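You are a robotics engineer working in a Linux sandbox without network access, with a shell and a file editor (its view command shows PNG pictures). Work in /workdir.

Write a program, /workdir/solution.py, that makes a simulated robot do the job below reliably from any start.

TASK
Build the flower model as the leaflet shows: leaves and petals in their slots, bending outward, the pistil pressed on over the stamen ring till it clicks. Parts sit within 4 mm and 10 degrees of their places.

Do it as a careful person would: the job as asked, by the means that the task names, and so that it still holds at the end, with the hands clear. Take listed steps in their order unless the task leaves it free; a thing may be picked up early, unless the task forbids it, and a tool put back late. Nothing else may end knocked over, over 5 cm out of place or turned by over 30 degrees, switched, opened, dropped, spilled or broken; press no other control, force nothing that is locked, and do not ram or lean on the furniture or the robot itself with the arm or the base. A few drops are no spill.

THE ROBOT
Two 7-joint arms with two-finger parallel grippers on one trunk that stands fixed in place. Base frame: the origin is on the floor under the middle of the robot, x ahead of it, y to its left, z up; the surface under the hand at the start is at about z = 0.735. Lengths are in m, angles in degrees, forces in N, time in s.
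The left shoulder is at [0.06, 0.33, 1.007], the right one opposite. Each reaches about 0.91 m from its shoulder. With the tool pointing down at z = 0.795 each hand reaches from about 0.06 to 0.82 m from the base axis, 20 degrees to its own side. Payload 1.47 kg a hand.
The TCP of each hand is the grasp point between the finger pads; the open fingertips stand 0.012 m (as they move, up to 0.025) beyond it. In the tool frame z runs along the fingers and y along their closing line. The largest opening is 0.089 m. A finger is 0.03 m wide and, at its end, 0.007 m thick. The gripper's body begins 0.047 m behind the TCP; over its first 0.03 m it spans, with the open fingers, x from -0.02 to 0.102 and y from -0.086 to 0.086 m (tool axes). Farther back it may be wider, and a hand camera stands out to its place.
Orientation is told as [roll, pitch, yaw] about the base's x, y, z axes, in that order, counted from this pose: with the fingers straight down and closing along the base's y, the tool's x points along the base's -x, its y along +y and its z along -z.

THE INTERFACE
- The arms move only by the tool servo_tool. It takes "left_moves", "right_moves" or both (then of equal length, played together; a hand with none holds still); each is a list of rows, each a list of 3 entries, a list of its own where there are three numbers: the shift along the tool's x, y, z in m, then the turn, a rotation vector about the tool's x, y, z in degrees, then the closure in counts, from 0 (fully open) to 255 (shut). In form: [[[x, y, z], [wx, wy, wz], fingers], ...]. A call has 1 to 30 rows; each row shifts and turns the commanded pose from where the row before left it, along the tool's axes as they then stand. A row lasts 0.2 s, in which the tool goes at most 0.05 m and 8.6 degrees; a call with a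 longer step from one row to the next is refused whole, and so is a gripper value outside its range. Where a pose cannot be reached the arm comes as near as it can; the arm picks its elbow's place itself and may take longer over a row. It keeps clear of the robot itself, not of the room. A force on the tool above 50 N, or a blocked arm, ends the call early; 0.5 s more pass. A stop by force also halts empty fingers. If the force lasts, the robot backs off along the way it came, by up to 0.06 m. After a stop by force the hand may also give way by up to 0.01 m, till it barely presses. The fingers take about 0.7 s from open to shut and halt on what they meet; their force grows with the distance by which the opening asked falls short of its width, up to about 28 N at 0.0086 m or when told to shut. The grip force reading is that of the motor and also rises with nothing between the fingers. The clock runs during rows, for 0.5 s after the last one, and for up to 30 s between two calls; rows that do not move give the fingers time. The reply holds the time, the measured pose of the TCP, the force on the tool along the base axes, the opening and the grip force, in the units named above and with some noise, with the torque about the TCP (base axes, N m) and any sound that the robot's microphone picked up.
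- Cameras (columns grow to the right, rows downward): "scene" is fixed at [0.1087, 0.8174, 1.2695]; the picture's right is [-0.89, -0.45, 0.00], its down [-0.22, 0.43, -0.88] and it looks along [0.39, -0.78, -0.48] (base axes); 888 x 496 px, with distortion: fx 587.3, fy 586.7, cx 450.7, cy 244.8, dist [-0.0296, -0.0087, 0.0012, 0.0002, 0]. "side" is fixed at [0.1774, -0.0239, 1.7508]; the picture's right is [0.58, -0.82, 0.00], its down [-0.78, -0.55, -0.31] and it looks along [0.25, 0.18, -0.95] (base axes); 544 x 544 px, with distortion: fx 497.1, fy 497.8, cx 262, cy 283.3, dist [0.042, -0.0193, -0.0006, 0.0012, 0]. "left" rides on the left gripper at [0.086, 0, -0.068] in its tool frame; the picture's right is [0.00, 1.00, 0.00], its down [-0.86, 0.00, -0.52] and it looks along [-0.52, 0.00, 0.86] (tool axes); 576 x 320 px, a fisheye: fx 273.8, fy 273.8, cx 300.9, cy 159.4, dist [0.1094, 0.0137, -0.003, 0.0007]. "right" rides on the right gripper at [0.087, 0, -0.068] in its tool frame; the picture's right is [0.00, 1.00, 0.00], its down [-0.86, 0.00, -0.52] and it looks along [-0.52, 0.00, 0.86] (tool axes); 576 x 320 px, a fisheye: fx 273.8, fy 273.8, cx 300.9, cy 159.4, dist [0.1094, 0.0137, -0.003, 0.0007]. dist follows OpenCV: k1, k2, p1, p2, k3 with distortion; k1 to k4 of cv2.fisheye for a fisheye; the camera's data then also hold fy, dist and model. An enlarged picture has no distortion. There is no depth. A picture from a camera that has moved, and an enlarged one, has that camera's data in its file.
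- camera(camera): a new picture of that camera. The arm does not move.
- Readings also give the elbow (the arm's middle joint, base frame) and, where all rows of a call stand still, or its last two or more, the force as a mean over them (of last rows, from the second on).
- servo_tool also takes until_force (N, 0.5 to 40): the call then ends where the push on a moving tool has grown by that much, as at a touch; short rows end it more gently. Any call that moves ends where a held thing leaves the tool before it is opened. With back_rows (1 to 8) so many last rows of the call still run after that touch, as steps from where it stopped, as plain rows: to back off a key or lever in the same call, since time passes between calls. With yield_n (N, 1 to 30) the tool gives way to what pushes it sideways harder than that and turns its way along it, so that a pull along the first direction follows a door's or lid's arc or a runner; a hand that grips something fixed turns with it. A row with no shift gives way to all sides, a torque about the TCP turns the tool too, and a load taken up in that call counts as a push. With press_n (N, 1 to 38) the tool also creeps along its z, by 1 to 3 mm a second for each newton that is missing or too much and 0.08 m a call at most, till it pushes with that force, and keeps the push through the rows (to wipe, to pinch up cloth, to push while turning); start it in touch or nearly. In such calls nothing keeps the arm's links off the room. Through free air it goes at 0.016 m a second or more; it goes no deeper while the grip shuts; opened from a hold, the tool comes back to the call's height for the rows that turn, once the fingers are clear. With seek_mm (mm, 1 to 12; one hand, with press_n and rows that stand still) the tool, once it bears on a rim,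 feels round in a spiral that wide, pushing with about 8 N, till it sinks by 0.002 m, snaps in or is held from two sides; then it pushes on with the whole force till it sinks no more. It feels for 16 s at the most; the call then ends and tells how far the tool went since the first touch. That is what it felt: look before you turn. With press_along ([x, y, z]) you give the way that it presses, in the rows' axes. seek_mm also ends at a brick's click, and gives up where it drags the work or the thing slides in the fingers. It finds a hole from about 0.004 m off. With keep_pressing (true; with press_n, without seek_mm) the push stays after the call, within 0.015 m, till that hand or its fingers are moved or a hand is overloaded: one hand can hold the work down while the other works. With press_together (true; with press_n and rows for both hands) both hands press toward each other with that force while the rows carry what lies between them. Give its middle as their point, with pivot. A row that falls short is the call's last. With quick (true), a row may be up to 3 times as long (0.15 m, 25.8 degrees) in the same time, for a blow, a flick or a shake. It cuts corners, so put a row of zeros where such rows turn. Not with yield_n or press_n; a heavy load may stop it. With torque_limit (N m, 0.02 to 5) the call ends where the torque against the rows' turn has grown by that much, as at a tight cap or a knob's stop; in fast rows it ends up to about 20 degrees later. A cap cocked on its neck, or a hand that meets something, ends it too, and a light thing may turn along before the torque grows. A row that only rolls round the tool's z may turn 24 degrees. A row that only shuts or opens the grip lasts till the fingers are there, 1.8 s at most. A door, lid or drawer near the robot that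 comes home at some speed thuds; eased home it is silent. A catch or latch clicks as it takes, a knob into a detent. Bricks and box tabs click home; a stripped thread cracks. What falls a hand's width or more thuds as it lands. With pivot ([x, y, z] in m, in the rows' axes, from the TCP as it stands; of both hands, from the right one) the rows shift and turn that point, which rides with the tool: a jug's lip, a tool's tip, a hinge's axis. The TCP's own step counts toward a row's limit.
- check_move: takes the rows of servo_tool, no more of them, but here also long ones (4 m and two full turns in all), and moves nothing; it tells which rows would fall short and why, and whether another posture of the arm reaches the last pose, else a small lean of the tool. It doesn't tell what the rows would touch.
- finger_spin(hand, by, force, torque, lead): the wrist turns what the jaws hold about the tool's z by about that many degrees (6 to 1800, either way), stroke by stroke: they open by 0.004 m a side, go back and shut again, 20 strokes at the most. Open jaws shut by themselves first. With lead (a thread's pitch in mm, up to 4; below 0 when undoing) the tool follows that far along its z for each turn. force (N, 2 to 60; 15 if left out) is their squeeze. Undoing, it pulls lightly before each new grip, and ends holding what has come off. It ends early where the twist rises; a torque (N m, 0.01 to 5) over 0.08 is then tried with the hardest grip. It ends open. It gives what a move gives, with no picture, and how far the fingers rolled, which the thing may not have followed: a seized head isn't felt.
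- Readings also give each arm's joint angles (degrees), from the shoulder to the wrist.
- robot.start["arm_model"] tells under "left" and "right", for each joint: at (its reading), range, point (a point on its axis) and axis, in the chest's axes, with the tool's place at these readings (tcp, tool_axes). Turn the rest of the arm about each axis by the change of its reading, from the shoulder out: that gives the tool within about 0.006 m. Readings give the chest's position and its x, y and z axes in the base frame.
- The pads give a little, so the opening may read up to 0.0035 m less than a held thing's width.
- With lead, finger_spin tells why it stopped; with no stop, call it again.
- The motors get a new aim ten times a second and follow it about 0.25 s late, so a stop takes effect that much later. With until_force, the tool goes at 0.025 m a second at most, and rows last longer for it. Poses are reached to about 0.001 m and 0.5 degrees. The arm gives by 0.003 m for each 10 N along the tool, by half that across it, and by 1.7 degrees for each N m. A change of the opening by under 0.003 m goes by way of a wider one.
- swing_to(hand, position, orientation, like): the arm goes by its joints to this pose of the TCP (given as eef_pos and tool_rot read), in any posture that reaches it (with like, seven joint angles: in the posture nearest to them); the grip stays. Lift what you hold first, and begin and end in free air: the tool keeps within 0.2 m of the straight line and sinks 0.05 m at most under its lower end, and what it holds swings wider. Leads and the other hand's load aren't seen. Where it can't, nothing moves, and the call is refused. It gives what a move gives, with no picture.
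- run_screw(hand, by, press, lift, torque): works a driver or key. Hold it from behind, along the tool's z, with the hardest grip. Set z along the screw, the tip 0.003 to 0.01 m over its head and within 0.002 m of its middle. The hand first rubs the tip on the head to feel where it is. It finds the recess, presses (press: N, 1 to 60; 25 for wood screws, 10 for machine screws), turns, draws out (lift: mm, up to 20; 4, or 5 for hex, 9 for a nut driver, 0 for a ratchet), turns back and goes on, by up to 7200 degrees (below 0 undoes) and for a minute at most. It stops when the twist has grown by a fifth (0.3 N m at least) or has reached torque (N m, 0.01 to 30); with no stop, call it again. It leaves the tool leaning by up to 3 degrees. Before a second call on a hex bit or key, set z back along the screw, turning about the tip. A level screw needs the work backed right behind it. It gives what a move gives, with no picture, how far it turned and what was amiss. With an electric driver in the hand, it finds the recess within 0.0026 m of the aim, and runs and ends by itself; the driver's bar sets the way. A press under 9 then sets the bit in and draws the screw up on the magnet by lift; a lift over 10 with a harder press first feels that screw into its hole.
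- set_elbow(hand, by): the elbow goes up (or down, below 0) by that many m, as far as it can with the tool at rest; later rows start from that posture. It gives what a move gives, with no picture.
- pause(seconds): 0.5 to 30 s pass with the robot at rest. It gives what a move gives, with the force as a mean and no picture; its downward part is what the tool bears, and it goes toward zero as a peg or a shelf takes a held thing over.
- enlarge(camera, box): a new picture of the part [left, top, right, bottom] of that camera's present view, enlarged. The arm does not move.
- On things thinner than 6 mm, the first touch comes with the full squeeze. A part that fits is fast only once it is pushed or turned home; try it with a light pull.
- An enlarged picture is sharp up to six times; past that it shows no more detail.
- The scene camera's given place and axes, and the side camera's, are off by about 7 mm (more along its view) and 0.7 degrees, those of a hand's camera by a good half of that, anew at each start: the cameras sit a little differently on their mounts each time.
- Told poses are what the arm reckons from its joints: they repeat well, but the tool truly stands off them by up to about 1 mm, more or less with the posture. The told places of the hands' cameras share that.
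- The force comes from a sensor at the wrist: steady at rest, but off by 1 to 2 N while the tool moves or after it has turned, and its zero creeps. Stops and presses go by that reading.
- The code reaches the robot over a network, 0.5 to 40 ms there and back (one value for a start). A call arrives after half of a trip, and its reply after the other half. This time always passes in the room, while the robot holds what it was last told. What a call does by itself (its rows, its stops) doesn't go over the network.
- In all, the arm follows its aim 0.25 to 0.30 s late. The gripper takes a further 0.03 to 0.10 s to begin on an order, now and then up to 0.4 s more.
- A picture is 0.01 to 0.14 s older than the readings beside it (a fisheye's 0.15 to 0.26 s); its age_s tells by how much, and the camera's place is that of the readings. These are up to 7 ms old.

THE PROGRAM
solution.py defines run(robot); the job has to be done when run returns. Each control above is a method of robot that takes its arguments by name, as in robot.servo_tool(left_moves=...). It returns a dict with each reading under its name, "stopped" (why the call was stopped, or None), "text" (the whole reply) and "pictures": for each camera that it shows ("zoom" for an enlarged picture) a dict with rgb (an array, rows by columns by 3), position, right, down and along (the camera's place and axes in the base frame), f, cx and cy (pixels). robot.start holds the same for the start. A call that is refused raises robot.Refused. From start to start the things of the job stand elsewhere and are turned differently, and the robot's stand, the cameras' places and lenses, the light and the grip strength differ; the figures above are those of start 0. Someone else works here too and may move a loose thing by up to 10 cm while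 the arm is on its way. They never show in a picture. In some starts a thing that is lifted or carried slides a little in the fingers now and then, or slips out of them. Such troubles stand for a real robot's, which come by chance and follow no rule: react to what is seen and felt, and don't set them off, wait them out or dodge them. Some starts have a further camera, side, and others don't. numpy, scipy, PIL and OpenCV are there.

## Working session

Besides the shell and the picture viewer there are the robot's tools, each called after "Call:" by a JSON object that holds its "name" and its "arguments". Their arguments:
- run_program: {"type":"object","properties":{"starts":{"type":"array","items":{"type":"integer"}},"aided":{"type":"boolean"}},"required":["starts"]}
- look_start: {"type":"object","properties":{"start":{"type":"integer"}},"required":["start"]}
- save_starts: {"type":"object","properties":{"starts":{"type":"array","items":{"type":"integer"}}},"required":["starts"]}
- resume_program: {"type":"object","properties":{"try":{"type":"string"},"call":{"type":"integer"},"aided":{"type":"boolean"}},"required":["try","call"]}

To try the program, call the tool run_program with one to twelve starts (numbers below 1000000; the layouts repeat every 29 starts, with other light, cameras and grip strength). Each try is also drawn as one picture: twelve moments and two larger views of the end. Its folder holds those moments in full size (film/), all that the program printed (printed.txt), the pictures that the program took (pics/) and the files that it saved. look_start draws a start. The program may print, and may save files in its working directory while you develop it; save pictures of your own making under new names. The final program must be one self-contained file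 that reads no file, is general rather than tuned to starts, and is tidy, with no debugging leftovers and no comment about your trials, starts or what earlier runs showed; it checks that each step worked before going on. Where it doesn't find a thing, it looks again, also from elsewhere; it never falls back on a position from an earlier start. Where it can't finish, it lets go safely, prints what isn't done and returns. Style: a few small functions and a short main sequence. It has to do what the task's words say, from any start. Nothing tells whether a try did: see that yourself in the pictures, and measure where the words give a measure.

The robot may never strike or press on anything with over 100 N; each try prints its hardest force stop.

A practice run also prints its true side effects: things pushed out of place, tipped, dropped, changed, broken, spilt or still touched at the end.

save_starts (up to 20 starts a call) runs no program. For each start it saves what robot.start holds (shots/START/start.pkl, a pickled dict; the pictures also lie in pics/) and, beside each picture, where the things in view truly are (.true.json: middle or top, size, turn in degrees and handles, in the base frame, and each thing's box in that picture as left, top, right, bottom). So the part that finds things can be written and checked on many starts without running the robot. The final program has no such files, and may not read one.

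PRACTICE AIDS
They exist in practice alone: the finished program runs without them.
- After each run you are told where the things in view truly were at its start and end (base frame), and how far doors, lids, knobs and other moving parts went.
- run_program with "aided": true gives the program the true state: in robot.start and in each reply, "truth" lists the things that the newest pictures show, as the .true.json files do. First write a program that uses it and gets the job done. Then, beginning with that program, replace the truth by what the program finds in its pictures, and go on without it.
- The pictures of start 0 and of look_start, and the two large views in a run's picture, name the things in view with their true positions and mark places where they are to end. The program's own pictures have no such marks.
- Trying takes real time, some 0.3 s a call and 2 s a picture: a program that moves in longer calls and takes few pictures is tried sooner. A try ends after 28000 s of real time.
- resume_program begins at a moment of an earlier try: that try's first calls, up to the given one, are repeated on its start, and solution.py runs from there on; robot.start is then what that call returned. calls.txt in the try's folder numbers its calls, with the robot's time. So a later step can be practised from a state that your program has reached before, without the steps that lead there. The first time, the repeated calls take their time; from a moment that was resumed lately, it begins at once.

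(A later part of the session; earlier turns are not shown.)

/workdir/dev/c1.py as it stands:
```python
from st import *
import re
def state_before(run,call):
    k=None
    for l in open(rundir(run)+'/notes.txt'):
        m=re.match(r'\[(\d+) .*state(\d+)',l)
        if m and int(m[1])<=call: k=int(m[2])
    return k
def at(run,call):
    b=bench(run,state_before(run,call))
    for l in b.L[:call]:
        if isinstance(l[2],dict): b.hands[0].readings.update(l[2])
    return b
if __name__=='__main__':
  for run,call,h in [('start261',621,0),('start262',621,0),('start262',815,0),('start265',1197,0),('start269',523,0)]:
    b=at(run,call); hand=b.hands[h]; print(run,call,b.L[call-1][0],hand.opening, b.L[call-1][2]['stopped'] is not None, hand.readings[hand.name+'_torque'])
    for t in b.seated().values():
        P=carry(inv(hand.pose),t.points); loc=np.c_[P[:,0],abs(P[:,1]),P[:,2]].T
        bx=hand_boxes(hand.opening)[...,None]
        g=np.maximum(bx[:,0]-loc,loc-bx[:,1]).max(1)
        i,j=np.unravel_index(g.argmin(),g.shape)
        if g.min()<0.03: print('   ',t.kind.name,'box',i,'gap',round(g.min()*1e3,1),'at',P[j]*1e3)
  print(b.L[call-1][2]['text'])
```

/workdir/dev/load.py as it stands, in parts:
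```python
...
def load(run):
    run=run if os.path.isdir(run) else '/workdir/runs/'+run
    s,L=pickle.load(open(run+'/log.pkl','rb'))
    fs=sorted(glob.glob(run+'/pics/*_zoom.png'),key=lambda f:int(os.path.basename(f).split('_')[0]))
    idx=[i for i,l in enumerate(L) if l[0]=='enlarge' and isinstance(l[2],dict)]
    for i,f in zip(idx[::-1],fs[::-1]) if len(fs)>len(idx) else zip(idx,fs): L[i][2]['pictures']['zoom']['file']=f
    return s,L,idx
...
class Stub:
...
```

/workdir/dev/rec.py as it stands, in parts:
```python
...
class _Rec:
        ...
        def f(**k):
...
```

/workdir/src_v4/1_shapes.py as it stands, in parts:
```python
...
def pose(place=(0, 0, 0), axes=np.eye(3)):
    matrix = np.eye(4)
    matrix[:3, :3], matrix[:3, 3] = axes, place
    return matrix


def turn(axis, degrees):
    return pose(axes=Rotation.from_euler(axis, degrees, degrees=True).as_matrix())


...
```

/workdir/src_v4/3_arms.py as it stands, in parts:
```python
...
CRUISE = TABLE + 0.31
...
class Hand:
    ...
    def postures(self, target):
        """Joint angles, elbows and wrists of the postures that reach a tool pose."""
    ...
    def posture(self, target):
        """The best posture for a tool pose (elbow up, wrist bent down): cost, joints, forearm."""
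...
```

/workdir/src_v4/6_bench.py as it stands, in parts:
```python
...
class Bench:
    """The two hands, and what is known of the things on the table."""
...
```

```bash
cd /workdir && cat src/5_*.py
```

```text
# ---------------------------------------------------------------- seats and grips

@dataclass(eq=False)
class Seat:
    """Where a part belongs on the stand, in which step of the leaflet, and how deep it goes in."""
    step: int
    kind: Kind
    pose: np.ndarray
    depth: float

    def goals(self, site):
        return [site @ self.pose @ spin for spin in self.kind.spins]

    def goal_for(self, part, stand):
        """The pose of a part in this seat; a round one keeps its spin."""
        goal = stand.pose @ self.pose
        cosine, sine = (inv(goal) @ part.pose)[:2, 0]
        return goal @ turn("z", np.degrees(np.arctan2(sine, cosine)) * (self.kind.symmetry > 1))

    def holds(self, part, stand, within=0.003):
        """Whether a part sits here: its foot all the way in, upright, and a blade bending outward."""
        off = inv(stand.pose @ self.pose) @ part.pose
        shift = carry(off, self.kind.body.middle) - self.kind.body.middle
        return (part.kind is self.kind and abs(shift[2]) < within and norm(shift) < within + 0.003
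                and off[2, 2] > np.cos(np.radians(10)))


def slots(step, kind, radius, height, angles):
    return [Seat(step, kind, turn("z", angle) @ pose((radius, 0, height)) @ turn("y", 1.8), 0.0115)
            for angle in angles]


SEATS = [*slots(2, LEAF, 0.05, 0.0132, (0, 180)),
         Seat(3, RING, pose((0, 0, 0.1193)), 0.0155), Seat(4, PISTIL, pose((0, 0, 0.1265)), 0.0085),
         *slots(5, PETAL, 0.033, 0.108, (90, 162, 234)), *slots(6, PETAL, 0.033, 0.108, (306, 18))]


# Pinched flat from one side, a cupped blade twists by this angle.
CUPPING = 9


class Pinch:
    """A line along which a part is pinched, with the tool poses in the part's frame that do so."""

    def __init__(self, contact, width, cost=0, flat=False):
        self.contact, self.width, self.flat = contact, width, flat
        ways = list(product(range(-175, 180, 10), (0, 180), (-0.007, 0, 0.007), (0.005, 0.01)))
        self.holds = np.array([contact @ turn("z", flat * CUPPING * np.sin(np.radians(lean)))
                               @ turn("zxy", (flip, 180, lean))
                               @ pose((offset, 0, depth - finger_reach(width)))
                               for lean, flip, offset, depth in ways])
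        foot_hidden = flat * (inv(self.holds)[:, 0, 3] < 0)
        lean, _, offset, depth = np.transpose(ways)
        off_centre = abs(offset) * (30 + 300 * flat * np.cos(np.radians(lean)) ** 2)
        self.costs = cost + foot_hidden + off_centre + 100 * (0.01 - depth)

    def fits(self, frame):
        return abs((frame @ self.contact)[2, 1]) < (0.88 if self.flat else 0.6)

    def levelled(self, kind, frame):
        """A part's pose as level fingers take it: pinched flat, a blade stands up on its edge."""
        line = frame @ self.contact
        rise = np.arcsin(line[2, 1]) * unit(np.cross((0, 0, 1), line[:3, 1]))
        level = about(line[:3, 3], nudge(np.r_[0, 0, 0, rise])) @ frame
        if self.flat:
            return raised(level, max(Thing(kind, frame).foot, TABLE) + 0.002 - Thing(kind, level).foot)
        return raised(level, -0.3 * self.width * abs(line[2, 1]))

    def approached(self, kind, frame, skew):
        """The pose that the fingers aim at: the part's own, or with a skew a level one, turned by it."""
        if skew is None and not self.flat:
            return frame
        level = self.levelled(kind, frame)
        return about((level @ self.contact)[:3, 3], turn("z", skew or 0)) @ level


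# A blade that lies on its back is taken by its tab and toppled over its tip.
TAB_PINCH = Pinch(pose((0, 0, 0.008)), 0.014)
TOPPLING = turn("y", 125)
PINCHES = {
    LEAF: [Pinch(pose((0.013, 0, 0.061)) @ turn("zy", (90, 36)), 0.007, flat=True),
           Pinch(pose((0.0075, 0, 0.058)), 0.037), TAB_PINCH],
    PETAL: [Pinch(pose((0.0125, 0, 0.061)), 0.051),
            Pinch(pose((0.015, 0, 0.060)) @ turn("zy", (90, 36)), 0.007, 1, flat=True), TAB_PINCH],
    RING: [Pinch(pose((0, 0, 0.036)) @ turn("z", 22.5), 0.044)],
    PISTIL: [Pinch(pose((0, 0, 0.0605)), 0.019)],
    STAND: [Pinch(pose((0, 0, 0.1325)) @ turn("z", angle), 0.008) for angle in range(0, 180, 30)]}


@dataclass
class Grasp:
    """How to pick a thing up, and whether it can go to its seat without a new grip."""
    hand: Hand
    part: Thing
    pinch: Pinch
    hold: np.ndarray
    spin: np.ndarray
    skew: float = None
    direct: bool = False
    margin: float = 0.011

    def aim(self):
        """The tool pose, centred on what of the thing will lie between the pads, and the opening."""
        part, width = self.part, self.pinch.width
        tool = self.pinch.approached(part.kind, part.pose @ self.spin, self.skew) @ self.hold
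        x, y, z = carry(inv(tool), part.points).T
        y = y[(abs(x) < 0.019) & (z < finger_reach(width) + 0.004)]
        if part.kind is not STAND and len(y):
            tool, width = tool @ pose((0, (y.max() + y.min()) / 2, 0)), max(np.ptp(y), width)
        lowest = carry(tool, hand_corners(self.pinch.width))[..., 2].min()
        return raised(tool, max(TABLE + MM - lowest, 0)), min(width + 2 * self.margin, 0.085)


def standoff(tool):
    return tool @ pose((0, 0, -0.055))


class Obstacles:
    """Points that a hand has to keep clear of."""

    def __init__(self, points):
        self.points = np.float32(points)
        self.tree = KDTree(points)

    def distance(self, points):
        return self.tree.query(points, distance_upper_bound=0.08)[0]

    def gap(self, tool, *openings):
        """The least clearance of the gripper; its body has to keep farther off than its fingers."""
        x, y, z = np.float32(tool[:3, :3].T) @ (self.points - np.float32(tool[:3, 3])).T
        near = (z < 0.035) & (abs(y) < 0.1) & (abs(x - 0.025) < 0.1)
        local = np.array([x[near], abs(y[near]), z[near]])
        boxes = np.float32([hand_boxes(opening) for opening in openings])[..., None]
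        gaps = np.maximum(boxes[:, :, 0] - local, local - boxes[:, :, 1]).max(2).min(2, initial=0.02)
        return min(gaps[:, :3].min(), gaps[:, 3:].min() - 0.005)

    def cost(self, hand, tool, *openings):
        """How tight and awkward it is to go down to a tool pose and to come back."""
        gap = min(self.gap(tool, *openings), 0.004)
        if gap < -MM:
            return np.inf
        gate, back, lifted = hand.gate(tool), standoff(tool), raised(tool, 0.04)
        cost, _, forearm = hand.posture(tool)
        if cost == np.inf or hand.stretch(gate) > 0.64 or self.distance(forearm).min() < 0.07:
            return np.inf
        for low in (back, lifted):
            way = between(tool, low, 0.4), low, between(low, gate, 0.2), between(low, gate, 0.45)
            gap = min(gap, *(self.gap(frame, *openings) for frame in way))
        return cost + ((0.004 - gap) / 0.003) ** 2 if gap > -MM else np.inf


def ease(hand, tools, width):
    """The quick cost of tool poses; infinite where the gripper would touch the table."""
    cost = np.full(tools.shape[:-2], np.inf)
    down = tools[..., 2, 2] < -0.35
    tools = tools[down]
    lowest = (tools[:, 2, :3] @ hand_corners(width + 0.006).reshape(-1, 3).T).min(1) + tools[:, 2, 3]
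    cost[down] = np.where(lowest > TABLE, hand.strain(tools), np.inf)
    return cost


def weigh(options, check, best=np.inf):
    """The least cost among (quick cost, ...) options and its result; `check` gives the rest of both."""
    result = None
    for quick, *option in sorted(options, key=lambda option: option[0])[:4000]:
        if quick >= best - 0.2:
            break
        rest, outcome = check(*option)
        if quick + rest < best:
            best, result = quick + rest, outcome
    return best, result


def cheapest(options, check, complaint):
    best, result = weigh(options, check)
    if result is None:
        raise Setback(complaint)
    note("   cost", best)
    return result


# ---------------------------------------------------------------- planning

REGRASP = 2
RIGHTING = 5
DEAD_END = 20


def seating_costs(hand, pinch, goals, obstacles):
    """For each hold of a pinch, the cost of bringing the part to the best of its goal poses."""
    tools = np.array(goals)[:, None] @ pinch.holds
    quick = ease(hand, tools, pinch.width)
    costs = np.full(len(pinch.holds), np.inf)
    opening = pinch.width + (0.012 if pinch.flat else 0.002)
    for hold in np.flatnonzero((quick.min(0) < np.inf) & (pinch is not TAB_PINCH)):
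        for goal in np.argsort(quick[:, hold])[:3]:
            if quick[goal, hold] < costs[hold] - 0.3:
                rest = obstacles.cost(hand, tools[goal, hold], opening)
                costs[hold] = min(costs[hold], quick[goal, hold] + rest)
    return costs


def lying_poses(kind, pinch, places):
    """The poses in which a pinched part can be laid down at the given places."""
    frames = [pinch.approached(kind, rest, None) for rest in kind.rests if pinch.fits(rest)]
    frames += [TOPPLING] * (pinch is TAB_PINCH)
    frames = [pose(-Thing(kind, frame).middle) @ frame for frame in frames]
    frames = [raised(frame, -Thing(kind, frame).foot) for frame in frames]
    return np.array([pose(place) @ turn("z", yaw) @ frame
                     for place, yaw, frame in product(places, range(0, 360, 30), frames)])


class Planner:
    """Chooses a grasp on one of some like parts, and where to lay it if it needs a new grip."""

    def __init__(self, bench, parts, goals, lane):
        self.bench, self.parts = bench, parts
        kind, obstacles, places = parts[0].kind, bench.obstacles(parts), bench.free_places(lane, parts)
        self.seating, self.lying, self.regrasp, self.onward, self.detour = {}, {}, {}, {}, {}
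        for pinch in PINCHES[kind]:
            lying = lying_poses(kind, pinch, places)
            righted = (lying[:, 2, 0] < 0) & (pinch is TAB_PINCH)
            onward = np.where(righted, RIGHTING, DEAD_END)
            reach = {hand: ease(hand, lying[:, None] @ pinch.holds, pinch.width) for hand in bench.hands}
            for hand in bench.hands:
                seating = self.seating[hand, pinch] = seating_costs(hand, pinch, goals, obstacles)
                righting = REGRASP + RIGHTING + reach[hand][righted].min(0, initial=np.inf)
                self.regrasp[hand, pinch] = reach[hand] + pinch.costs + np.minimum(seating, righting)
                onward = np.minimum(onward, self.regrasp[hand, pinch].min(1))
            for hand in bench.hands:
                self.detour[hand, pinch] = REGRASP + (reach[hand] + onward[:, None]).min(0)
            self.lying[pinch], self.onward[pinch] = lying, onward

    def options(self, part, may_seat):
        kind = part.kind
        for pinch, spin, skew in product(PINCHES[kind], kind.spins, (None, 0, 20, -20, 40, -40)):
            if not pinch.fits(part.pose @ spin):
                continue
            tools = pinch.approached(kind, part.pose @ spin, skew) @ pinch.holds
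            extra = len(self.bench.tried) + (0 if skew is None else 0.3 + (skew / 25) ** 2)
            for hand in self.bench.hands:
                direct = self.seating[hand, pinch] + (0 if may_seat and skew is None else np.inf)
                detour = self.detour[hand, pinch] + extra
                costs = pinch.costs + ease(hand, tools, pinch.width) + np.minimum(direct, detour)
                for i in np.flatnonzero(costs < np.inf):
                    yield costs[i], Grasp(hand, part, pinch, pinch.holds[i], spin, skew, direct[i] < detour[i])

    def grasp(self, may_seat):
        """The best grasp, or None."""
        def check(grasp):
            choices = []
            for margin, penalty in ((0.007, 0), (0.0035, 0.6)):
                choice = replace(grasp, margin=margin)
                tool, opening = choice.aim()
                cost = obstacles[grasp.part].cost(grasp.hand, tool, grasp.pinch.width, opening)
                choices.append((cost + penalty + self.bench.doubt(tool), choice))
            return min(choices, key=lambda choice: choice[0])

        obstacles = {part: self.bench.obstacles([part]) for part in self.parts}
        return weigh([option for part in self.parts for option in self.options(part, may_seat)], check)[1]

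    def hindrance(self, pinch, index, obstacles):
        """What the things around add to the cost of a new grip on a part that has been laid down."""
        quick, tools = self.onward[pinch][index], self.lying[pinch][index] @ pinch.holds
        if quick == RIGHTING:
            return 0
        options = [(cost - quick, hand, tool) for hand in self.bench.hands
                   for cost, tool in zip(self.regrasp[hand, pinch][index], tools)]
        return weigh(options, lambda hand, tool: (obstacles.cost(hand, tool, 0.065), tool), 4)[0]

    def place(self, grasp):
        """The tool pose that lays a held part down where it is best taken up again."""
        def check(tool, index):
            cost = obstacles.cost(grasp.hand, tool, 0.065) + self.bench.doubt(tool)
            return cost + (cost < np.inf and self.hindrance(grasp.pinch, index, obstacles)), tool

        obstacles = self.bench.obstacles([grasp.part])
        options = []
        for drop, penalty in ((0, 0), (0.015, DEAD_END + 5)):
            tools = raised(self.lying[grasp.pinch] @ grasp.hold, drop)
            costs = ease(grasp.hand, tools, grasp.pinch.width) + self.onward[grasp.pinch] + penalty
            options += zip(costs, tools, range(len(tools)))
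        return cheapest(options, check, f"no way to lay the {grasp.part.kind.name} down")


def plan_drag(bench, part):
    """A hand, the tool pose with its shut fingertips on a part, and the shift that draws it into the open."""
    def crowding(shift):
        gaps = [walls.distance(part.points + share * shift).min() for share in (0.2, 0.45, 0.7, 1)]
        return np.maximum(1 - np.array(gaps) / 0.03, 0).sum() + 20 * norm((top + shift)[:2] - (0.5, 0)) ** 2

    def check(hand, tool, shift):
        cost = obstacles.cost(hand, tool, 0) + obstacles.cost(hand, pose(shift) @ tool, 0)
        return cost + bench.doubt(tool), (hand, tool, shift)

    obstacles = bench.obstacles([part])
    walls = Obstacles(obstacles.points[obstacles.points[:, 2] > part.foot + 0.004])
    off_centre = norm((part.points - part.points.mean(0))[:, :2], axis=1)
    top = part.points[np.argmax(part.points[:, 2] - off_centre)]
    leans = [turn("zyz", angles) for angles in product(range(0, 360, 90), (175, 155, 135, 120), range(0, 360, 30))]
    tools = np.array([pose(top) @ lean @ pose((*np.sign(lean[2, :2].round(3)) * (0.015, 0.007), -finger_reach(0)))
                      for lean in leans])
    shifts = [turn("z", heading)[:3, 0] * 0.05 for heading in range(0, 360, 30)]
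    options = [(cost + 2 * crowded, hand, tool, shift)
               for hand in bench.hands for shift, crowded in zip(shifts, map(crowding, shifts))
               for tool, cost in zip(tools, ease(hand, raised(tools, 0.003), 0))]
    return cheapest(options, check, f"no way to get at the {part.kind.name}")


def arm_points(hand, tool):
    """Points along a gripper, its camera and its forearm."""
    gripper = carry(tool, np.r_[np.linspace((0, 0, 0), (0, 0, -WRIST[2]), 6), CAMERA[None, :3, 3]])
    forearm = hand.posture(tool)[2]
    return gripper if forearm is None else np.r_[gripper, forearm]


def plan_watch(bench, grasp, tool):
    """A pose in which the free hand's camera sees a held part over its seat, and not edge on."""
    def check(frame, eye):
        room = cdist(arm_points(watcher, frame), arm).min()
        if room < 0.15:
            return np.inf, None
        rays = [mark + np.arange(0.006, 0.3, 0.004)[:, None] * unit(eye - mark) for mark in marks]
        hidden = [obstacles.distance(ray).min() < 0.005 or Obstacles(ray).gap(hover, hand.opening) < 0.002
                  or cdist(ray, arm[7:15]).min() < 0.06 for ray in rays]
        return watcher.posture(frame)[0] + np.dot(hidden, (2, 1, 0.5, 0.5)) + 20 * max(0.2 - room, 0), frame

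    hand, watcher, obstacles = grasp.hand, bench.other(grasp.hand), bench.obstacles([grasp.part])
    hover, gate = raised(tool, 0.024), hand.gate(tool)
    held = hover @ inv(grasp.hold)
    marks = carry(held, np.outer((0, 0.25, 0.5, 0.75), grasp.part.kind.heart))
    arm = np.concatenate([arm_points(hand, between(tool, gate, share)) for share in (0, 0.5, 1)])
    own_view = unit(marks[0] - (hover @ CAMERA)[:3, 3])
    options = []
    for heading, distance, height in product(range(0, 360, 15), (0.27, 0.38, 0.5), (0.29, 0.4)):
        eye = np.r_[marks[0, :2] + distance * turn("z", heading)[:2, 0], TABLE + height]
        frame = watcher.viewpoint(eye, (marks[0] + gate[:3, 3]) / 2, (0, 0, -1))
        view = unit(marks[0] - eye)
        cost = watcher.strain(frame) + 2 * (view @ own_view) ** 2 + 3 * (view @ held[:3, 1]) ** 4 + distance
        options.append((cost, frame, eye))
    return cheapest(options, check, "no place to watch from")


def handy(stand):
    """Whether the arms reach all seats: the stand is near, and its leaf slots point fore and aft."""
    x, y, _ = stand.pose[:3, 3]
    return 0.39 < x < 0.58 and abs(y) < 0.14 and abs(stand.pose[1, 0]) < 0.25


def plan_site(bench):
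    """A handy pose for the stand, the lane that leads there, and the parts that lie in it."""
    def lane(site):
        return np.linspace(bench.stand.pose[:3, 3], site[:3, 3], 12)

    def room(site):
        return np.array([cdist(lane(site)[4:, :2], rim).min(1) for rim in rims]).reshape(-1, 8)

    def in_lane(site):
        return (room(site) < np.linspace(0.072, 0.09, 8)).any(1)

    def cost(site):
        crowding = np.clip((0.15 - room(site)[:, -1]) / 0.06, 0, 1) ** 2
        return (in_lane(site).sum() + 0.5 * crowding.sum() + bench.doubt(site)
                + (norm(site[:2, 3] - (0.48, 0)) / 0.09) ** 2)

    rims = [part.points[::5, :2] for part in bench.loose()]
    heading = turn("z", 0 if bench.stand.pose[0, 0] > 0 else 180)
    sites = [pose(spot) @ heading for spot in bench.roomy if 0.4 < spot[0] < 0.56 and abs(spot[1]) < 0.12]
    if not sites:
        raise Setback("no room for the stand")
    site = min(sites, key=cost)
    return site, lane(site), [part for part, blocks in zip(bench.loose(), in_lane(site)) if blocks]


def plan_carry(bench, site):
    """A grasp on the stand's peg with which an arm can take it to the site without a change of posture."""
    def check(grasp):
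        way = [between(stand.pose, site, share) @ grasp.hold for share in np.linspace(0, 1, 5)]
        costs, joints, _ = zip(*map(grasp.hand.posture, way))
        if max(costs) == np.inf or abs(np.diff(joints, axis=0)).max() > 45:
            return np.inf, None
        return max(costs) + obstacles.cost(grasp.hand, *grasp.aim()) + bench.doubt(way[0]), grasp

    stand, obstacles = bench.stand, bench.obstacles([])
    options = []
    for hand, pinch in product(bench.hands, PINCHES[STAND]):
        costs = 4 * pinch.costs + ease(hand, np.array([stand.pose, site])[:, None] @ pinch.holds, 0).sum(0)
        options += [(cost, Grasp(hand, stand, pinch, hold, np.eye(4))) for hold, cost in zip(pinch.holds, costs)]
    return cheapest(options, check, "no way to grip the stand")
```

```bash
cd /workdir && awk -F'[][ ]' '$2>=113 && $2<=151' runs/014_start287/notes.txt | cut -c1-260; cd dev; python lg.py 287,119,135; cat lg.py
```

```text
[113 215.8] riders []
[113 215.8] stand [0.474, 0.017, 0.735] 0.098 0.989
[113 215.8] survey [('petal', [551, -159, 743]), ('petal', [410, 226, 739]), ('petal', [434, -256, 739]), ('petal', [555, -393, 740]), ('petal', [707, -171, 739]), ('pistil', [751, 128, 769]), ('leaf', [364, -160, 742]), ('leaf', [605, 207, 745]), ('stamen rin
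[113 215.8] take right leaf [0.364, -0.16, 0.742] w=0.007 way=(35, 0, 0, 5) tilt=69 open=0.046 skew=None direct=True
[118 239.3] follow [('leaf', [364.1, -159.0, 740.9], ['32/35', '54/54'])] f3
[118 239.3]    shift [0.605, 0.539, -0.798] 0.681
[121 246.8]    width 0.007 [0.7, 0.7, 2.6]
[121 246.8]    cost 1.3
[125 253.8] REFUSED swing_to it found no way there; nothing moved
[127 256.3] REFUSED swing_to it found no way there; nothing moved
[129 257.9] REFUSED swing_to it found no way there; nothing moved
[131 259.1] REFUSED swing_to it found no way there; nothing moved
[131 259.1] SETBACK no way to lay the leaf down
[132 270.9]    >> stopped in row 20 (right hand): the force on the tool changed by as much as was asked; the commanded pose now lies on the row's line, as far along as 
[151 290.3] riders []
[151 290.3] stand [0.474, 0.017, 0.735] 0.126 0.986
[151 290.3] survey [('petal', [551, -160, 743]), ('petal', [410, 226, 739]), ('petal', [433, -257, 739]), ('petal', [555, -394, 739]), ('petal', [707, -172, 739]), ('pistil', [751, 128, 769]), ('leaf', [388, 114, 742]), ('leaf', [605, 207, 745]), ('stamen ring
[151 290.3] take left leaf [0.388, 0.114, 0.742] w=0.007 way=(-135, 180, 0, 10) tilt=34 open=0.049 skew=None direct=False
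287,119,135
  119 se r  | 356 -131 762 q 58 32 8 132 -63 79 161 w46.7 F 0 0 0
  120 se r  | 356 -131 763 q 58 32 8 132 -63 79 161 w7.0 F 1 1 3
  121 se r  | 357 -132 802 q 58 25 9 134 -61 81 157 w7.0 F 0 -0 -0
  122 se r  | 356 -131 888 q 58 11 11 136 -57 87 146 w7.0 F 0 0 -0
  123 se r  | 356 -131 1046 q 57 -9 12 131 -54 99 126 w7.0 F 0 0 -0
  124 sw r -> 400 6 1045 like 105 14 -57 141 149 20 -20 REF
  125 sw r -> 155 66 1075 like 81 3 -22 136 47 59 53 | 155 67 1075 q 77 -13 -19 119 34 82 77 w7.0 F 0 1 0
  126 sw r -> 400 6 1045 like 105 14 -57 141 149 20 -20 REF
  127 sw r -> 266 181 1075 like 91 1 -38 130 92 51 29 | 267 181 1075 q 75 -6 -21 126 82 49 42 w7.0 F 1 2 -0
  128 sw r -> 400 6 1045 like 105 14 -57 141 149 20 -20 REF
  129 sw r -> 356 141 1075 like 90 4 -39 134 116 35 11 | 356 140 1075 q 64 -11 -11 130 86 26 43 w7.0 F 1 2 0
  130 sw r -> 400 6 1045 like 105 14 -57 141 149 20 -20 REF
  131 se r  | 356 141 806 q 62 23 -13 132 132 47 -10 w7.0 F 0 0 1 STOP
  132 se r  | 356 141 806 q 62 23 -13 132 132 47 -10 w22.4 F 0 -0 0
  133 se r  | 351 93 831 q 59 14 -15 141 127 48 -9 w22.4 F 0 0 0
  134 se r  | 352 93 1045 q 62 -16 -12 139 90 28 35 w22.4 F 0 -0 -0
from load import *
for a in sys.argv[1:]:
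    r,i0,i1=a.split(','); s,L,idx=load(sorted(glob.glob('/workdir/runs/*start'+r))[-1]); print(a)
    for i in range(int(i0),int(i1)):
        n,k,o,t=L[i]
        if n=='enlarge': continue
        h=k.get('hand') or ('left' if 'left_moves' in k else 'right'); f=lambda v,m=1:' '.join('%.0f'%(x*m) for x in v)
        print(' ',i,n[:2],h[0],('-> '+f(k['position'],1e3)+' like '+f(k['like'])) if n=='swing_to' else '', 'REF' if isinstance(o,str) else '| '+f(o[h+'_eef_pos'],1e3)+' q '+f(o[h+'_joint angles'])+' w%.1f'%(1e3*o[h+'_gripper_width'])+' F '+f(o[h+'_contact_force'])+(' STOP' if o['stopped'] else ''))
```

```bash
cd /workdir && awk -F'[][ ]' '$2>=123 && $2<=145' runs/014_start303/notes.txt | cut -c1-260; awk -F'[][ ]' '$2>=123 && $2<=145' runs/014_start289/notes.txt | cut -c1-260; awk -F'[][ ]' '$2>=151 && $2<=248' runs/014_start287/notes.txt | grep -v 'follow\|riders\|stand' | cut -c1-220
```

```text
[123 241.4] follow [('leaf', [463.0, -25.6, 795.8], ['31/33', '31/32', '44/45', '43/45'])] f7
[123 241.4] riders [0.0014]
[123 241.4] stand [0.535, -0.025, 0.735] 0.219 0.988
[123 241.4] survey [('petal', [419, -74, 740]), ('petal', [455, -380, 741]), ('petal', [614, -310, 748]), ('petal', [717, -120, 739]), ('petal', [731, -49, 739]), ('pistil', [497, 306, 769]), ('leaf', [362, 137, 745]), ('stamen ring', [467, 110, 758])] seated 
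[123 241.4] take left leaf [0.362, 0.137, 0.745] w=0.007 way=(35, 0, 0, 5) tilt=62 open=0.046 skew=None direct=True
[128 262.4] follow [('leaf', [363.2, 138.2, 740.1], ['55/55', '44/46'])] f8
[128 262.4]    shift [-0.4, 2.3, -2.6] 7.4
[131 270.0]    width 0.007 [-0.3, -0.2, 0.3]
[131 270.0]    cost 0.952
[135 277.3] REFUSED swing_to it found no way there; nothing moved
[137 282.9]    cost 0.812
[141 285.1] follow [('leaf', [569.6, -15.2, 1016.3], ['29/32', '31/31'])] f9
[141 285.1]    seat 0 in hand [-2.2, -0.7, -1.3][-3.2, 5.0, 3.2] gap 13.7
[141 285.1] SETBACK no way to lay the leaf down
[142 290.9]    >> stopped in row 10 (left hand): the force on the tool changed by as much as was asked; the commanded pose now lies on the row's line, as far along as t
[144 295.6]    >> heard: thud
[123 213.1] follow [('leaf', [465.4, -4.5, 795.5], ['31/32', '30/32', '45/45', '45/45'])] f7
[123 213.1] riders [0.0013]
[123 213.1] stand [0.538, -0.005, 0.735] -0.386 1.0
[123 213.1] survey [('petal', [541, -156, 739]), ('petal', [418, -161, 739]), ('petal', [648, 72, 740]), ('petal', [523, -374, 744]), ('petal', [665, -427, 742]), ('pistil', [447, 141, 747]), ('leaf', [374, -67, 742]), ('stamen ring', [438, 77, 758])] seated [
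[123 213.1] take right leaf [0.374, -0.067, 0.742] w=0.007 way=(-35, 180, 0, 5) tilt=69 open=0.046 skew=None direct=True
[128 232.6] follow [('leaf', [375.2, -67.6, 740.6], ['24/26', '54/54'])] f8
[128 232.6]    shift [0.534, -0.574, -0.685] 1.5
[131 240.1]    width 0.008 [0.1, 0.2, 0.0]
[131 240.1]    cost 0.833
[135 247.0] REFUSED swing_to it found no way there; nothing moved
[137 250.3]    cost 0.803
[141 252.4] follow [('leaf', [570.7, -12.3, 1014.1], ['32/36', '34/37'])] f9
[141 252.4]    seat 0 in hand [3.4, -1.5, -3.4][-3.5, -5.6, -4.4] gap 15.0
[141 252.4] SETBACK no way to lay the leaf down
[142 258.2]    >> stopped in row 10 (right hand): the force on the tool changed by as much as was asked; the commanded pose now lies on the row's line, as far along as 
[144 262.8]    >> heard: thud
[151 290.3] survey [('petal', [551, -160, 743]), ('petal', [410, 226, 739]), ('petal', [433, -257, 739]), ('petal', [555, -394, 739]), ('petal', [707, -172, 739]), ('pistil', [751, 128, 769]), ('leaf', [388, 114, 742]), 
[151 290.3] take left leaf [0.388, 0.114, 0.742] w=0.007 way=(-135, 180, 0, 10) tilt=34 open=0.049 skew=None direct=False
[156 312.3]    shift [0.4, -1.5, -0.2] 4.3
[159 319.8]    width 0.009 [0.7, -0.9, 2.8]
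[159 319.8]    cost 3.0
[159 319.8] lay down [0.677, 0.056, 0.766]
[163 328.8]    >> heard: thud
[164 329.7]    >> stopped in row 2 (left hand): the held thing left the tool; the commanded pose is now the measured one
[183 346.8] survey [('petal', [551, -159, 743]), ('petal', [411, 226, 739]), ('petal', [433, -256, 739]), ('petal', [555, -393, 739]), ('petal', [707, -171, 739]), ('pistil', [751, 128, 769]), ('leaf', [606, 207, 745]), 
[183 346.8] take left leaf [0.606, 0.207, 0.745] w=0.007 way=(-95, 180, 0, 5) tilt=12 open=0.030 skew=None direct=False
[188 368.5]    shift [-0.8, -1.7, 3.8] 1.4
[191 375.4]    width 0.006 [-0.5, -0.9, 6.9]
[191 375.4]    cost 3.3
[191 375.4] lay down [0.38, -0.137, 0.772]
[195 386.1]    >> heard: thud
[196 387.0]    >> heard: thud, thud
[196 387.0]    >> stopped in row 2 (left hand): the held thing left the tool; the commanded pose is now the measured one
[215 405.5] survey [('petal', [551, -159, 743]), ('petal', [410, 226, 739]), ('petal', [433, -256, 739]), ('petal', [555, -394, 739]), ('petal', [707, -171, 739]), ('pistil', [751, 128, 769]), ('leaf', [728, 87, 755]), (
[215 405.5] take right leaf [0.728, 0.087, 0.755] w=0.014 way=(175, 180, 7, 10) tilt=61 open=0.038 skew=20 direct=False
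[220 435.9]    shift [-0.6, -1.2, 1.4] 0.938
[223 443.1]    width 0.017 [0.0, -0.2, 0.4]
[223 443.1]    cost 5.5
[223 443.1] lay down [0.4, -0.171, 0.82]
[229 467.1]    >> stopped in row 15 (right hand): the force on the tool changed by as much as was asked; the commanded pose now lies on the row's line, as far along as 
[230 468.4]    >> heard: thud
[248 484.9] survey [('petal', [550, -159, 744]), ('petal', [410, 226, 739]), ('petal', [433, -256, 739]), ('petal', [555, -394, 740]), ('petal', [707, -171, 739]), ('pistil', [733, 178, 747]), ('leaf', [410, -185, 742]),
[248 484.9] take right leaf [0.41, -0.185, 0.742] w=0.007 way=(-35, 180, 0, 5) tilt=69 open=0.046 skew=None direct=True
```

```bash
cd /workdir/dev && cat load.py st.py l1.py sv.py | head -90
```

```text
import pickle,glob,cv2,numpy as np,sys,os
sys.path.insert(0,'/workdir/dev')
from mont import mont
def load(run):
    run=run if os.path.isdir(run) else '/workdir/runs/'+run
    s,L=pickle.load(open(run+'/log.pkl','rb'))
    fs=sorted(glob.glob(run+'/pics/*_zoom.png'),key=lambda f:int(os.path.basename(f).split('_')[0]))
    idx=[i for i,l in enumerate(L) if l[0]=='enlarge' and isinstance(l[2],dict)]
    for i,f in zip(idx[::-1],fs[::-1]) if len(fs)>len(idx) else zip(idx,fs): L[i][2]['pictures']['zoom']['file']=f
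    return s,L,idx
def pic(l):
    p=dict(l[2]['pictures']['zoom']); p['rgb']=cv2.imread(p['file'])[...,::-1].copy(); return p
def lib():
    import types
    m=types.ModuleType('sol'); sys.modules['sol']=m
    for f in sorted(glob.glob('/workdir/src/*.py')): exec(compile(open(f).read(),f,'exec'),m.__dict__)
    m.note=lambda *a:None
    return m
class Stub:
    class Refused(Exception): pass
    def __init__(s,start): s.start=start
def truth(s,L):
    th={}
    for t in s.get('truth',[])+sum([l[2].get('truth',[]) for l in L if isinstance(l[2],dict)],[]): th[t['name'],tuple(np.round(t['centre'],2))]=t
    return list(th.values())
def overlay(p,sights,scale=1):
    im=p['rgb'].copy()
    for s in sights:
        P,n,w=s.outline(); px,d=s.view.project(P)
        for q in px: cv2.circle(im,tuple(np.int32(q*16)),12,(0,255,255),-1,cv2.LINE_AA,4)
    return im
np.set_printoptions(suppress=True,linewidth=200,precision=2)
from load import *
S=lib(); exec(open('/workdir/dev/rec.py').read(),S.__dict__); globals().update({k:v for k,v in S.__dict__.items() if k[0]!='_'})
K={k.name:k for k in(STAND,LEAF,RING,PISTIL,PETAL)}
def rundir(r): return sorted(glob.glob('/workdir/runs/*'+r))[-1]
def bench(run,k):
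    run=rundir(run); s,L,idx=load(run); st=pickle.load(open(run+'/states.pkl','rb'))[0][k]
    b=Bench(Stub(s)); T=[Thing(K[n],p) for n,p in st['things']]; b.stand,b.parts,b.clutter,b.roomy,b.clicked,b.tried=T[0],T[1:],st['clutter'],st['roomy'],st['clicked'],st['tried']
    for h,m in zip(b.hands,st['mounts']): h.mount.pose=m
    b.L=L; b.call=st['call']; return b
def views_at(b,calls):
    V=[]
    for i in calls:
        for l in b.L[:i]:
            if isinstance(l[2],dict): b.hands[0].readings.update(l[2])
        v=View(pic(b.L[i]),b.hands[b.L[i][1]['camera']=='right']); v.p=pic(b.L[i]); V.append(v)
        for h in b.hands: v.hide(h)
    return V
def tr(p):
    u=p.pose[2,:3]; return np.degrees(np.arccos(u[2])).round(),np.degrees(np.arctan2(u[1],-u[0])).round(),round((p.foot-TABLE)*1e3,1)
from c1 import *
import time
S.note=lambda *a:None
W=list(product(range(-175, 180, 10), (0, 180), (-7, 0, 7), (5, 10)))
for run,call in [(a.split(',')[0],int(a.split(',')[1])) for a in sys.argv[1:]]:
    b=at(run,call); seats=[s for s in b.empty_seats() if s.step==b.empty_seats()[0].step]; parts=[p for p in b.loose() if p.kind is seats[0].kind]
    t0=time.time(); P=Planner(b,parts,[g for s in seats for g in s.goals(b.stand.pose)],[b.stand.pose[:3,3]])
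    p=parts[0]; print(run,call,'stand',b.stand.pose[:2,3],'seat',[SEATS.index(s) for s in seats],'part',p.middle,tr(p),'yaw %.0f'%np.degrees(np.arctan2(p.pose[1,2],p.pose[0,2])),'tried',len(b.tried),'%.1fs'%(time.time()-t0))
    for (h,pin),c in P.seating.items():
        if np.isfinite(c).any(): print('   seating',h.name,pin.width,sorted({W[i][:2]:round(float(c[[j for j in range(len(W)) if W[j][:2]==W[i][:2]]].min()),1) for i in np.flatnonzero(c<9)}.items()))
    O=sorted([o for o in P.options(p,True) if o[1].direct],key=lambda o:o[0]); ob=b.obstacles([p])
    for c,g in O[:4]:
        tool,op=replace(g,margin=.0035).aim(); print('     direct %.1f'%c,g.hand.name,S._fmt(g),'post %.1f gap %.1f cost %.1f'%(g.hand.posture(tool)[0],ob.gap(tool,op)*1e3,ob.cost(g.hand,tool,op)))
    print('    onward',{pin.width:round(float(o.min()),1) for pin,o in P.onward.items()})
from c1 import *
S.note=lambda *a:None
def tiles_of(b):
    idx=[i for i in range(b.call) if b.L[i][0]=='enlarge' and b.L[i][1]['box']!=[160,170,440,320]][-8:]
    return idx
Q=[]; rec=S.recognise
def r2(*a):
    o=rec(*a); Q.append((round(o[1],2),np.round(o[0].middle,2).tolist())); return o
S.recognise=r2
if __name__=='__main__':
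  for a in sys.argv[1:]:
    run,k=a.split(','); b=bench(run,int(k)); V=views_at(b,tiles_of(b)[:4]); b.parts=list(b.seated().values()); print(a)
    for kind in (PETAL, PISTIL, LEAF, RING):
        for _ in range(count(SEATS, kind) - count(b.parts, kind)):
            Q.clear(); t=find(kind,V,b.things); b.parts+=[t]*(t is not None)
            if kind is LEAF or t is None: print('  ',kind.name,t is not None,Q)
  mont([v.p['rgb']//np.uint8(1+(v.range==0))[...,None] for v in V],'/tmp/a.png',cols=2,size=560)
```

```bash
cd /workdir/dev && cat c1.py | head -20; cat > rf.py <<'E'
# all swings: refused or not, against the posture feasibility at the target
from st import *
rows=[]
for d in sorted(glob.glob('/workdir/runs/01[34]_*')):
    s,L=pickle.load(open(d+'/log.pkl','rb')); b=Bench(Stub(s)); prev=None
    for i,(n,k,o,t) in enumerate(L):
        if n=='swing_to':
            h=b.hands[k['hand']=='right']; T=pose(k['position'])@turn('xyz',k['orientation'])@turn('y',180)
            held=h.opening<.06 and h.readings[h.name+'_gripper_force']>5
            if isinstance(o,str) and prev!=k['position']:
                c,j,fa=h.posture(T); f=lambda v:' '.join('%4.0f'%x for x in v)
                print(d[-12:],i,h.name[0],'H' if held else '-',f(h.readings[h.name+'_joint angles']),'->',f(k['like']),'| gate %.1f'%c,f(j) if j is not None else '', sum(isinstance(l[2],str) for l in L[i:i+8]))
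                prev=k['position']
        if isinstance(o,dict): b.hands[0].readings.update(o)
E
OMP_NUM_THREADS=1 python rf.py | grep 014_
```

```text
from st import *
import re
def state_before(run,call):
    k=None
    for l in open(rundir(run)+'/notes.txt'):
        m=re.match(r'\[(\d+) .*state(\d+)',l)
        if m and int(m[1])<=call: k=int(m[2])
    return k
def at(run,call):
    b=bench(run,state_before(run,call))
    for l in b.L[:call]:
        if isinstance(l[2],dict): b.hands[0].readings.update(l[2])
    return b
if __name__=='__main__':
  for run,call,h in [('start261',621,0),('start262',621,0),('start262',815,0),('start265',1197,0),('start269',523,0)]:
    b=at(run,call); hand=b.hands[h]; print(run,call,b.L[call-1][0],hand.opening, b.L[call-1][2]['stopped'] is not None, hand.readings[hand.name+'_torque'])
    for t in b.seated().values():
        P=carry(inv(hand.pose),t.points); loc=np.c_[P[:,0],abs(P[:,1]),P[:,2]].T
        bx=hand_boxes(hand.opening)[...,None]
        g=np.maximum(bx[:,0]-loc,loc-bx[:,1]).max(1)
014_start285 58 l H   18   24    9   94   82   40 -102 ->   17   46    4   81   43   76  108 | gate 0.0   20   35   -3   65   46   98  124 1
014_start285 103 l H  -40   -9   35  123 -143   -4  154 ->   64   33    0  103  -43   75   16 | gate 0.1   56   18   12   89  -44   99    0 1
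014_start286 28 l H   13  -27   -7  149  -81   15   90 ->   36   37    5   90   -6   50 -140 | gate 0.0   41   30   -3   65   -1   83 -144 1
014_start287 124 r H   57   -9   12  131  -54   99  126 ->  105   14  -57  141  149   20  -20 | gate 0.0   45  -25    1  150   25    9   96 4
014_start287 259 r H   -8 -114  113  162   77   51   50 ->   14   46    6   82   41   76  108 | gate 0.0   17   35    1   66   43   98  124 1
014_start288 58 l H   36   34   -5   76  -62   54  100 ->    5   41   12   94   46   69  100 | gate 0.0   14   25   -2   83   51   92  116 1
014_start288 103 l H  -39   -1   40  121 -112   -4  117 ->   61   35    2  102  -42   83   16 | gate 0.1   55   19   12   89  -44  107    0 2
014_start288 104 l H  -39   -1   40  121 -112   -4  117 ->   11   17   21  111  -77   40   67 | gate 0.1   47    8  -18  106  -53   41   44 1
014_start289 134 r H  101   28  -42   93  -32  112  134 ->   12   59    6   59   38   85  112 | gate 0.0   12   39    4   59   41  102  124 1
014_start292 116 r H   82  -10  -12  133  -61   97  125 ->  -32   34   70  139 -149   20 -120 | gate 0.0   40  -22    9  147   29    8   96 4
014_start292 154 r H   20    2  -10  114   54   65  -93 ->   14   40    5   99   66   65   92 | gate 0.1    3   21   16   94   56   75  116 1
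014_start297 124 l H  -81   12   58  114   38  109 -129 ->   11   38    2   94   41   76  100 | gate 0.0   13   25   -3   80   42  100  116 1
014_start297 375 r H   11   30   18   63   -2   94 -133 ->   67   12  -19  121  131    9   48 | gate 0.2  -19   -7   68  126   74    9  108 2
014_start297 376 r H   11   30   18   63   -2   94 -133 ->   39   21   -0   92   65   52  -43 | gate 0.1   23   21   19   91   55   49  -36 1
014_start297 569 r H   34   38   -0   60  -42   85   71 ->   15   49   12   86   46   39 -104 | gate 0.0   14   30   10   74   35   64  -80 1
014_start299 114 l H   25   11  -32  110   79   47  -95 ->    0   56   10   68   40   82  104 | gate 0.0   -3   39   13   62   41   98  120 1
014_start299 411 l H  -37  -16   67  109 -154  -49  -21 ->   16   26    4   95   32   73 -120 | gate 0.0   18   22   -1   80   32   90 -112 7
014_start299 412 l H  -37  -16   67  109 -154  -49  -21 ->  -10    5   35  102  -61   12  -71 | gate 0.0   30    3   -6  100  -45   12  -84 6
014_start299 415 l H  -48   -4   79   92 -139  -22  -13 ->  -29    1   57   97 -100   -5  -42 | gate 0.7  -51   31  104   99 -101   24  -68 5
014_start299 416 l H  -48   -4   79   92 -139  -22  -13 ->   13   22    3  126   25   57   28 | gate 0.3  -76    3   91  105   19   97   44 4
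014_start299 417 l H  -48   -4   79   92 -139  -22  -13 ->  -18    9   41  109  -57   18    8 | gate 0.0    3    6   20  108  -43   18   -4 3
014_start299 418 l H  -48   -4   79   92 -139  -22  -13 ->  -33    3   60  100  -98   -2   -3 | gate 0.7  -53   29  101  101  -99   23  -24 2
014_start301 91 l H  -48   39   46   80   19  126 -126 ->   12   35   11  102   42   68  104 | gate 0.0   17   19    2   89   43   92  120 1
014_start301 634 l H  -43   15   39  105   37  111 -134 ->   -9   26    1  125   44   80   24 | gate 0.2   56    2  -67  116   45  107   44 1
014_start303 134 l H -120   67  122  160   17   38  -75 ->   12   61   11   56   34   83  116 | gate 0.0   10   41   11   57   37   99  128 1
014_start303 235 l H  -31   -9   -3  132   56  100 -126 ->   12   61   11   56   34   83  116 | gate 0.0   10   41   11   56   37   99  128 1
014_start305 124 l H   56   -7   12  130  -58   95  124 ->   -8   30   52  127 -148   15 -112 | gate 0.1   18  -13   33  137   37    8   92 4
014_start305 162 l H  112   18  -48  107  -41  104  134 ->   21   57    5   64   42   78  116 | gate 0.0   19   42    8   55   40   95  132 1
014_start305 642 r H  -55   32   80   89  -18  112 -152 ->   28   27   -1   88    5   98    8 | gate 0.0   21   26    8   70    3  117   12 1
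014_start312 371 l H  -49   28   85   95   -9  106 -140 ->   33   37   10   74    7   99   24 | gate 0.0   32   32   12   61    8  117   28 1
014_start312 475 r -   68   48  -52   56    5  135  140 ->   21  -38    2  116   -7   71   24 | gate 0.0   21  -38    2  116   -7   71   24 1
```

```bash
cd /workdir/dev && cat > rf2.py <<'E'
# swings over a low pose: distance from the low posture to the nearest sound posture at the gate
from st import *
R=[]
for d in sorted(glob.glob('/workdir/runs/014_*')):
    s,L=pickle.load(open(d+'/log.pkl','rb')); b=Bench(Stub(s)); prev=None
    for i,(n,k,o,t) in enumerate(L):
        if n=='swing_to' and abs(k['position'][2]-CRUISE)<1e-6 and prev!=k['position']:
            prev=k['position']
            h=b.hands[k['hand']=='right']; T=pose(k['position'])@turn('xyz',k['orientation'])@turn('y',180)
            J,e,w=h.postures(T); room=np.minimum(J-h.limits[:,0],h.limits[:,1]-J).min(1); ok=(room>6)&(J[:,5]>8)
            dist=abs(J[ok]-k['like']).max(1).min(initial=999)
            R.append((dist,d[-3:],i,k['like'],None if isinstance(o,str) else o[h.name+'_joint angles']))
R.sort(key=lambda r:-r[0]); print(len(R),np.percentile([r[0] for r in R],[50,75,90,95]))
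f=lambda v:' '.join('%4.0f'%x for x in v) if v else 'REF'
for r in R[:26]: print('%3.0f'%r[0],r[1],r[2],f(r[3]),'|',f(r[4]))
E
OMP_NUM_THREADS=1 python rf2.py; python lg.py 303,168,176 303,197,208 305,172,182
```

```text
328 [34.53 42.62 50.63 67.56]
200 292 116  -32   34   70  139 -149   20 -120 | REF
196 305 124   -8   30   52  127 -148   15 -112 | REF
 89 299 400   -2   21   38  138 -133    8  -60 |  -19  -10   56  109 -166  -46  -11
 88 299 416   13   22    3  126   25   57   28 | REF
 87 289 367  -28   15   45  146 -126    9  124 |  -60  -36   57  119 -133  -60  148
 84 289 47    3   25   15  128 -149   25  144 |   92  -33  -65  132  -84   38   64
 83 297 375   67   12  -19  121  131    9   48 | REF
 80 287 124  105   14  -57  141  149   20  -20 | REF
 79 285 92  -29   29   31  135 -165   43  164 |    7   -9  -12  130 -115    2  119
 78 286 203   36    8   -1  121  -29   41 -104 |   29    0    7  109  -22   59 -113
 76 299 527   17   20    2  126    3   33   28 |   12    0    6  104    3   74   30
 74 299 686   29   30   23  124  -47   10 -148 |  -36   12   96  112  -16   49 -174
 73 303 519  -11   24    9  125   33   21  112 |  -12    0    6  109   18   60  132
 72 297 245   39    7   -2  120   -6   55  -72 |   23    1   15  103   -5   78  -73
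 70 312 405    1   21    4  126    5   52    0 |    0    1    4  102    5   96    2
 69 301 634   -9   26    1  125   44   80   24 | REF
 68 303 58   25   15   12  133  133   25  -24 |  -16  -21   48  135   82   35   43
 67 312 294  -54   18   55  144  -35   26 -148 |  -88   52  122  119  -44   91 -136
 65 303 123  -73   45   65  154   57   26 -148 | -124   54  130  154   27   47  -83
 64 286 17  -53   32   60  150 -149   53  148 |   18  -28  -11  149  -77   16   87
 64 289 573  -58   16   72  155  -48   14 -148 |  -70   69  130  130  -53   95 -134
 63 285 235   47    8   -7  124  -46   39   92 |   31   -1   12  114  -35   55   77
 63 287 248  -42  -66  115  158  -39   12  152 |   -0  -61   50  162  -33   39   96
 60 305 393   11   20   -0  127    9   62    4 |    7   -1    3  104    7  106    9
 60 297 158   27   30  -39  126   33   20  148 |   -9   -1   -4  110   -7   59  174
 57 288 307   30   10   14  123  128    9 -136 |  -12   -8   54  128   76   14  -78
303,168,176
  168 se l  | 728 -20 779 q 32 57 -5 70 0 33 36 w6.4 F -2 1 8
  169 se l  | 727 -20 810 q 32 54 -5 70 1 36 35 w5.6 F -0 0 -0
  170 se l  | 727 -20 780 q 32 57 -5 69 1 34 35 w5.6 F -0 0 0 STOP
  171 se l  | 727 -20 780 q 32 57 -5 69 1 34 35 w20.8 F -0 -0 0
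  172 se l  | 709 -14 831 q 32 48 -5 77 0 35 36 w20.8 F 0 -0 -0
  173 se l  | 691 -4 1044 q 32 34 -5 64 -0 62 35 w20.8 F -0 -0 0
  174 sw l -> 523 192 1247 like 12 -19 6 102 -5 65 20 | 523 192 1247 q 12 -18 6 102 -4 65 20 w20.8 F 0 0 0
  175 se l  | 523 192 1247 q 12 -18 6 102 -4 65 20 w88.8 F 0 0 0
303,197,208
  197 se l  | 727 -25 778 q 35 55 -8 79 -46 19 86 w7.6 F -4 2 10
  198 se l  | 726 -26 810 q 34 51 -6 81 -44 21 83 w5.2 F 0 -0 -0
  199 se l  | 727 -26 850 q 33 46 -4 82 -42 24 79 w5.2 F 0 -0 -0
  200 se l  | 727 -26 935 q 30 39 2 80 -39 33 72 w5.2 F 0 -0 -0
  201 se l  | 726 -25 1045 q 29 34 5 71 -32 46 62 w5.2 F 0 0 -0
  202 sw l -> 425 309 1045 like -24 16 9 139 46 52 -136 | 425 309 1045 q 8 -15 -25 124 31 86 -105 w5.2 F 0 -0 -1
  203 se l  | 426 309 788 q 8 14 -24 138 51 59 -138 w5.2 F 0 0 0
  204 se l  | 426 309 781 q 7 15 -23 138 52 59 -140 w5.2 F -0 0 0 STOP
  205 se l  | 425 309 781 q 7 15 -23 138 52 59 -140 w64.8 F -0 0 -0
  206 se l  | 429 345 823 q 5 11 -26 135 44 66 -136 w64.8 F 0 -0 -0
  207 se l  | 426 310 1046 q 6 -14 -23 124 32 86 -106 w64.8 F -0 -0 -0
305,172,182
  173 se l  | 572 -81 838 q 20 68 12 41 32 92 124 w7.1 F -0 -0 -0
  174 se l  | 571 -80 824 q 20 69 12 41 31 91 123 w7.1 F 0 -0 3
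  177 se l  | 571 -80 823 q 20 69 12 41 31 91 123 w35.7 F -0 0 -0
  178 se l  | 588 -65 844 q 20 79 13 20 30 102 128 w35.7 F 0 0 -0
  179 se l  | 590 -62 848 q 19 78 13 22 29 101 128 w35.7 F -0 0 0
  180 se l  | 516 -32 1044 q 12 38 16 62 33 100 130 w35.7 F 0 0 0
  181 sw l -> 523 192 1247 like 12 -19 6 102 -5 65 20 | 523 192 1247 q 13 -18 5 102 -5 65 20 w35.7 F 0 0 -0
```

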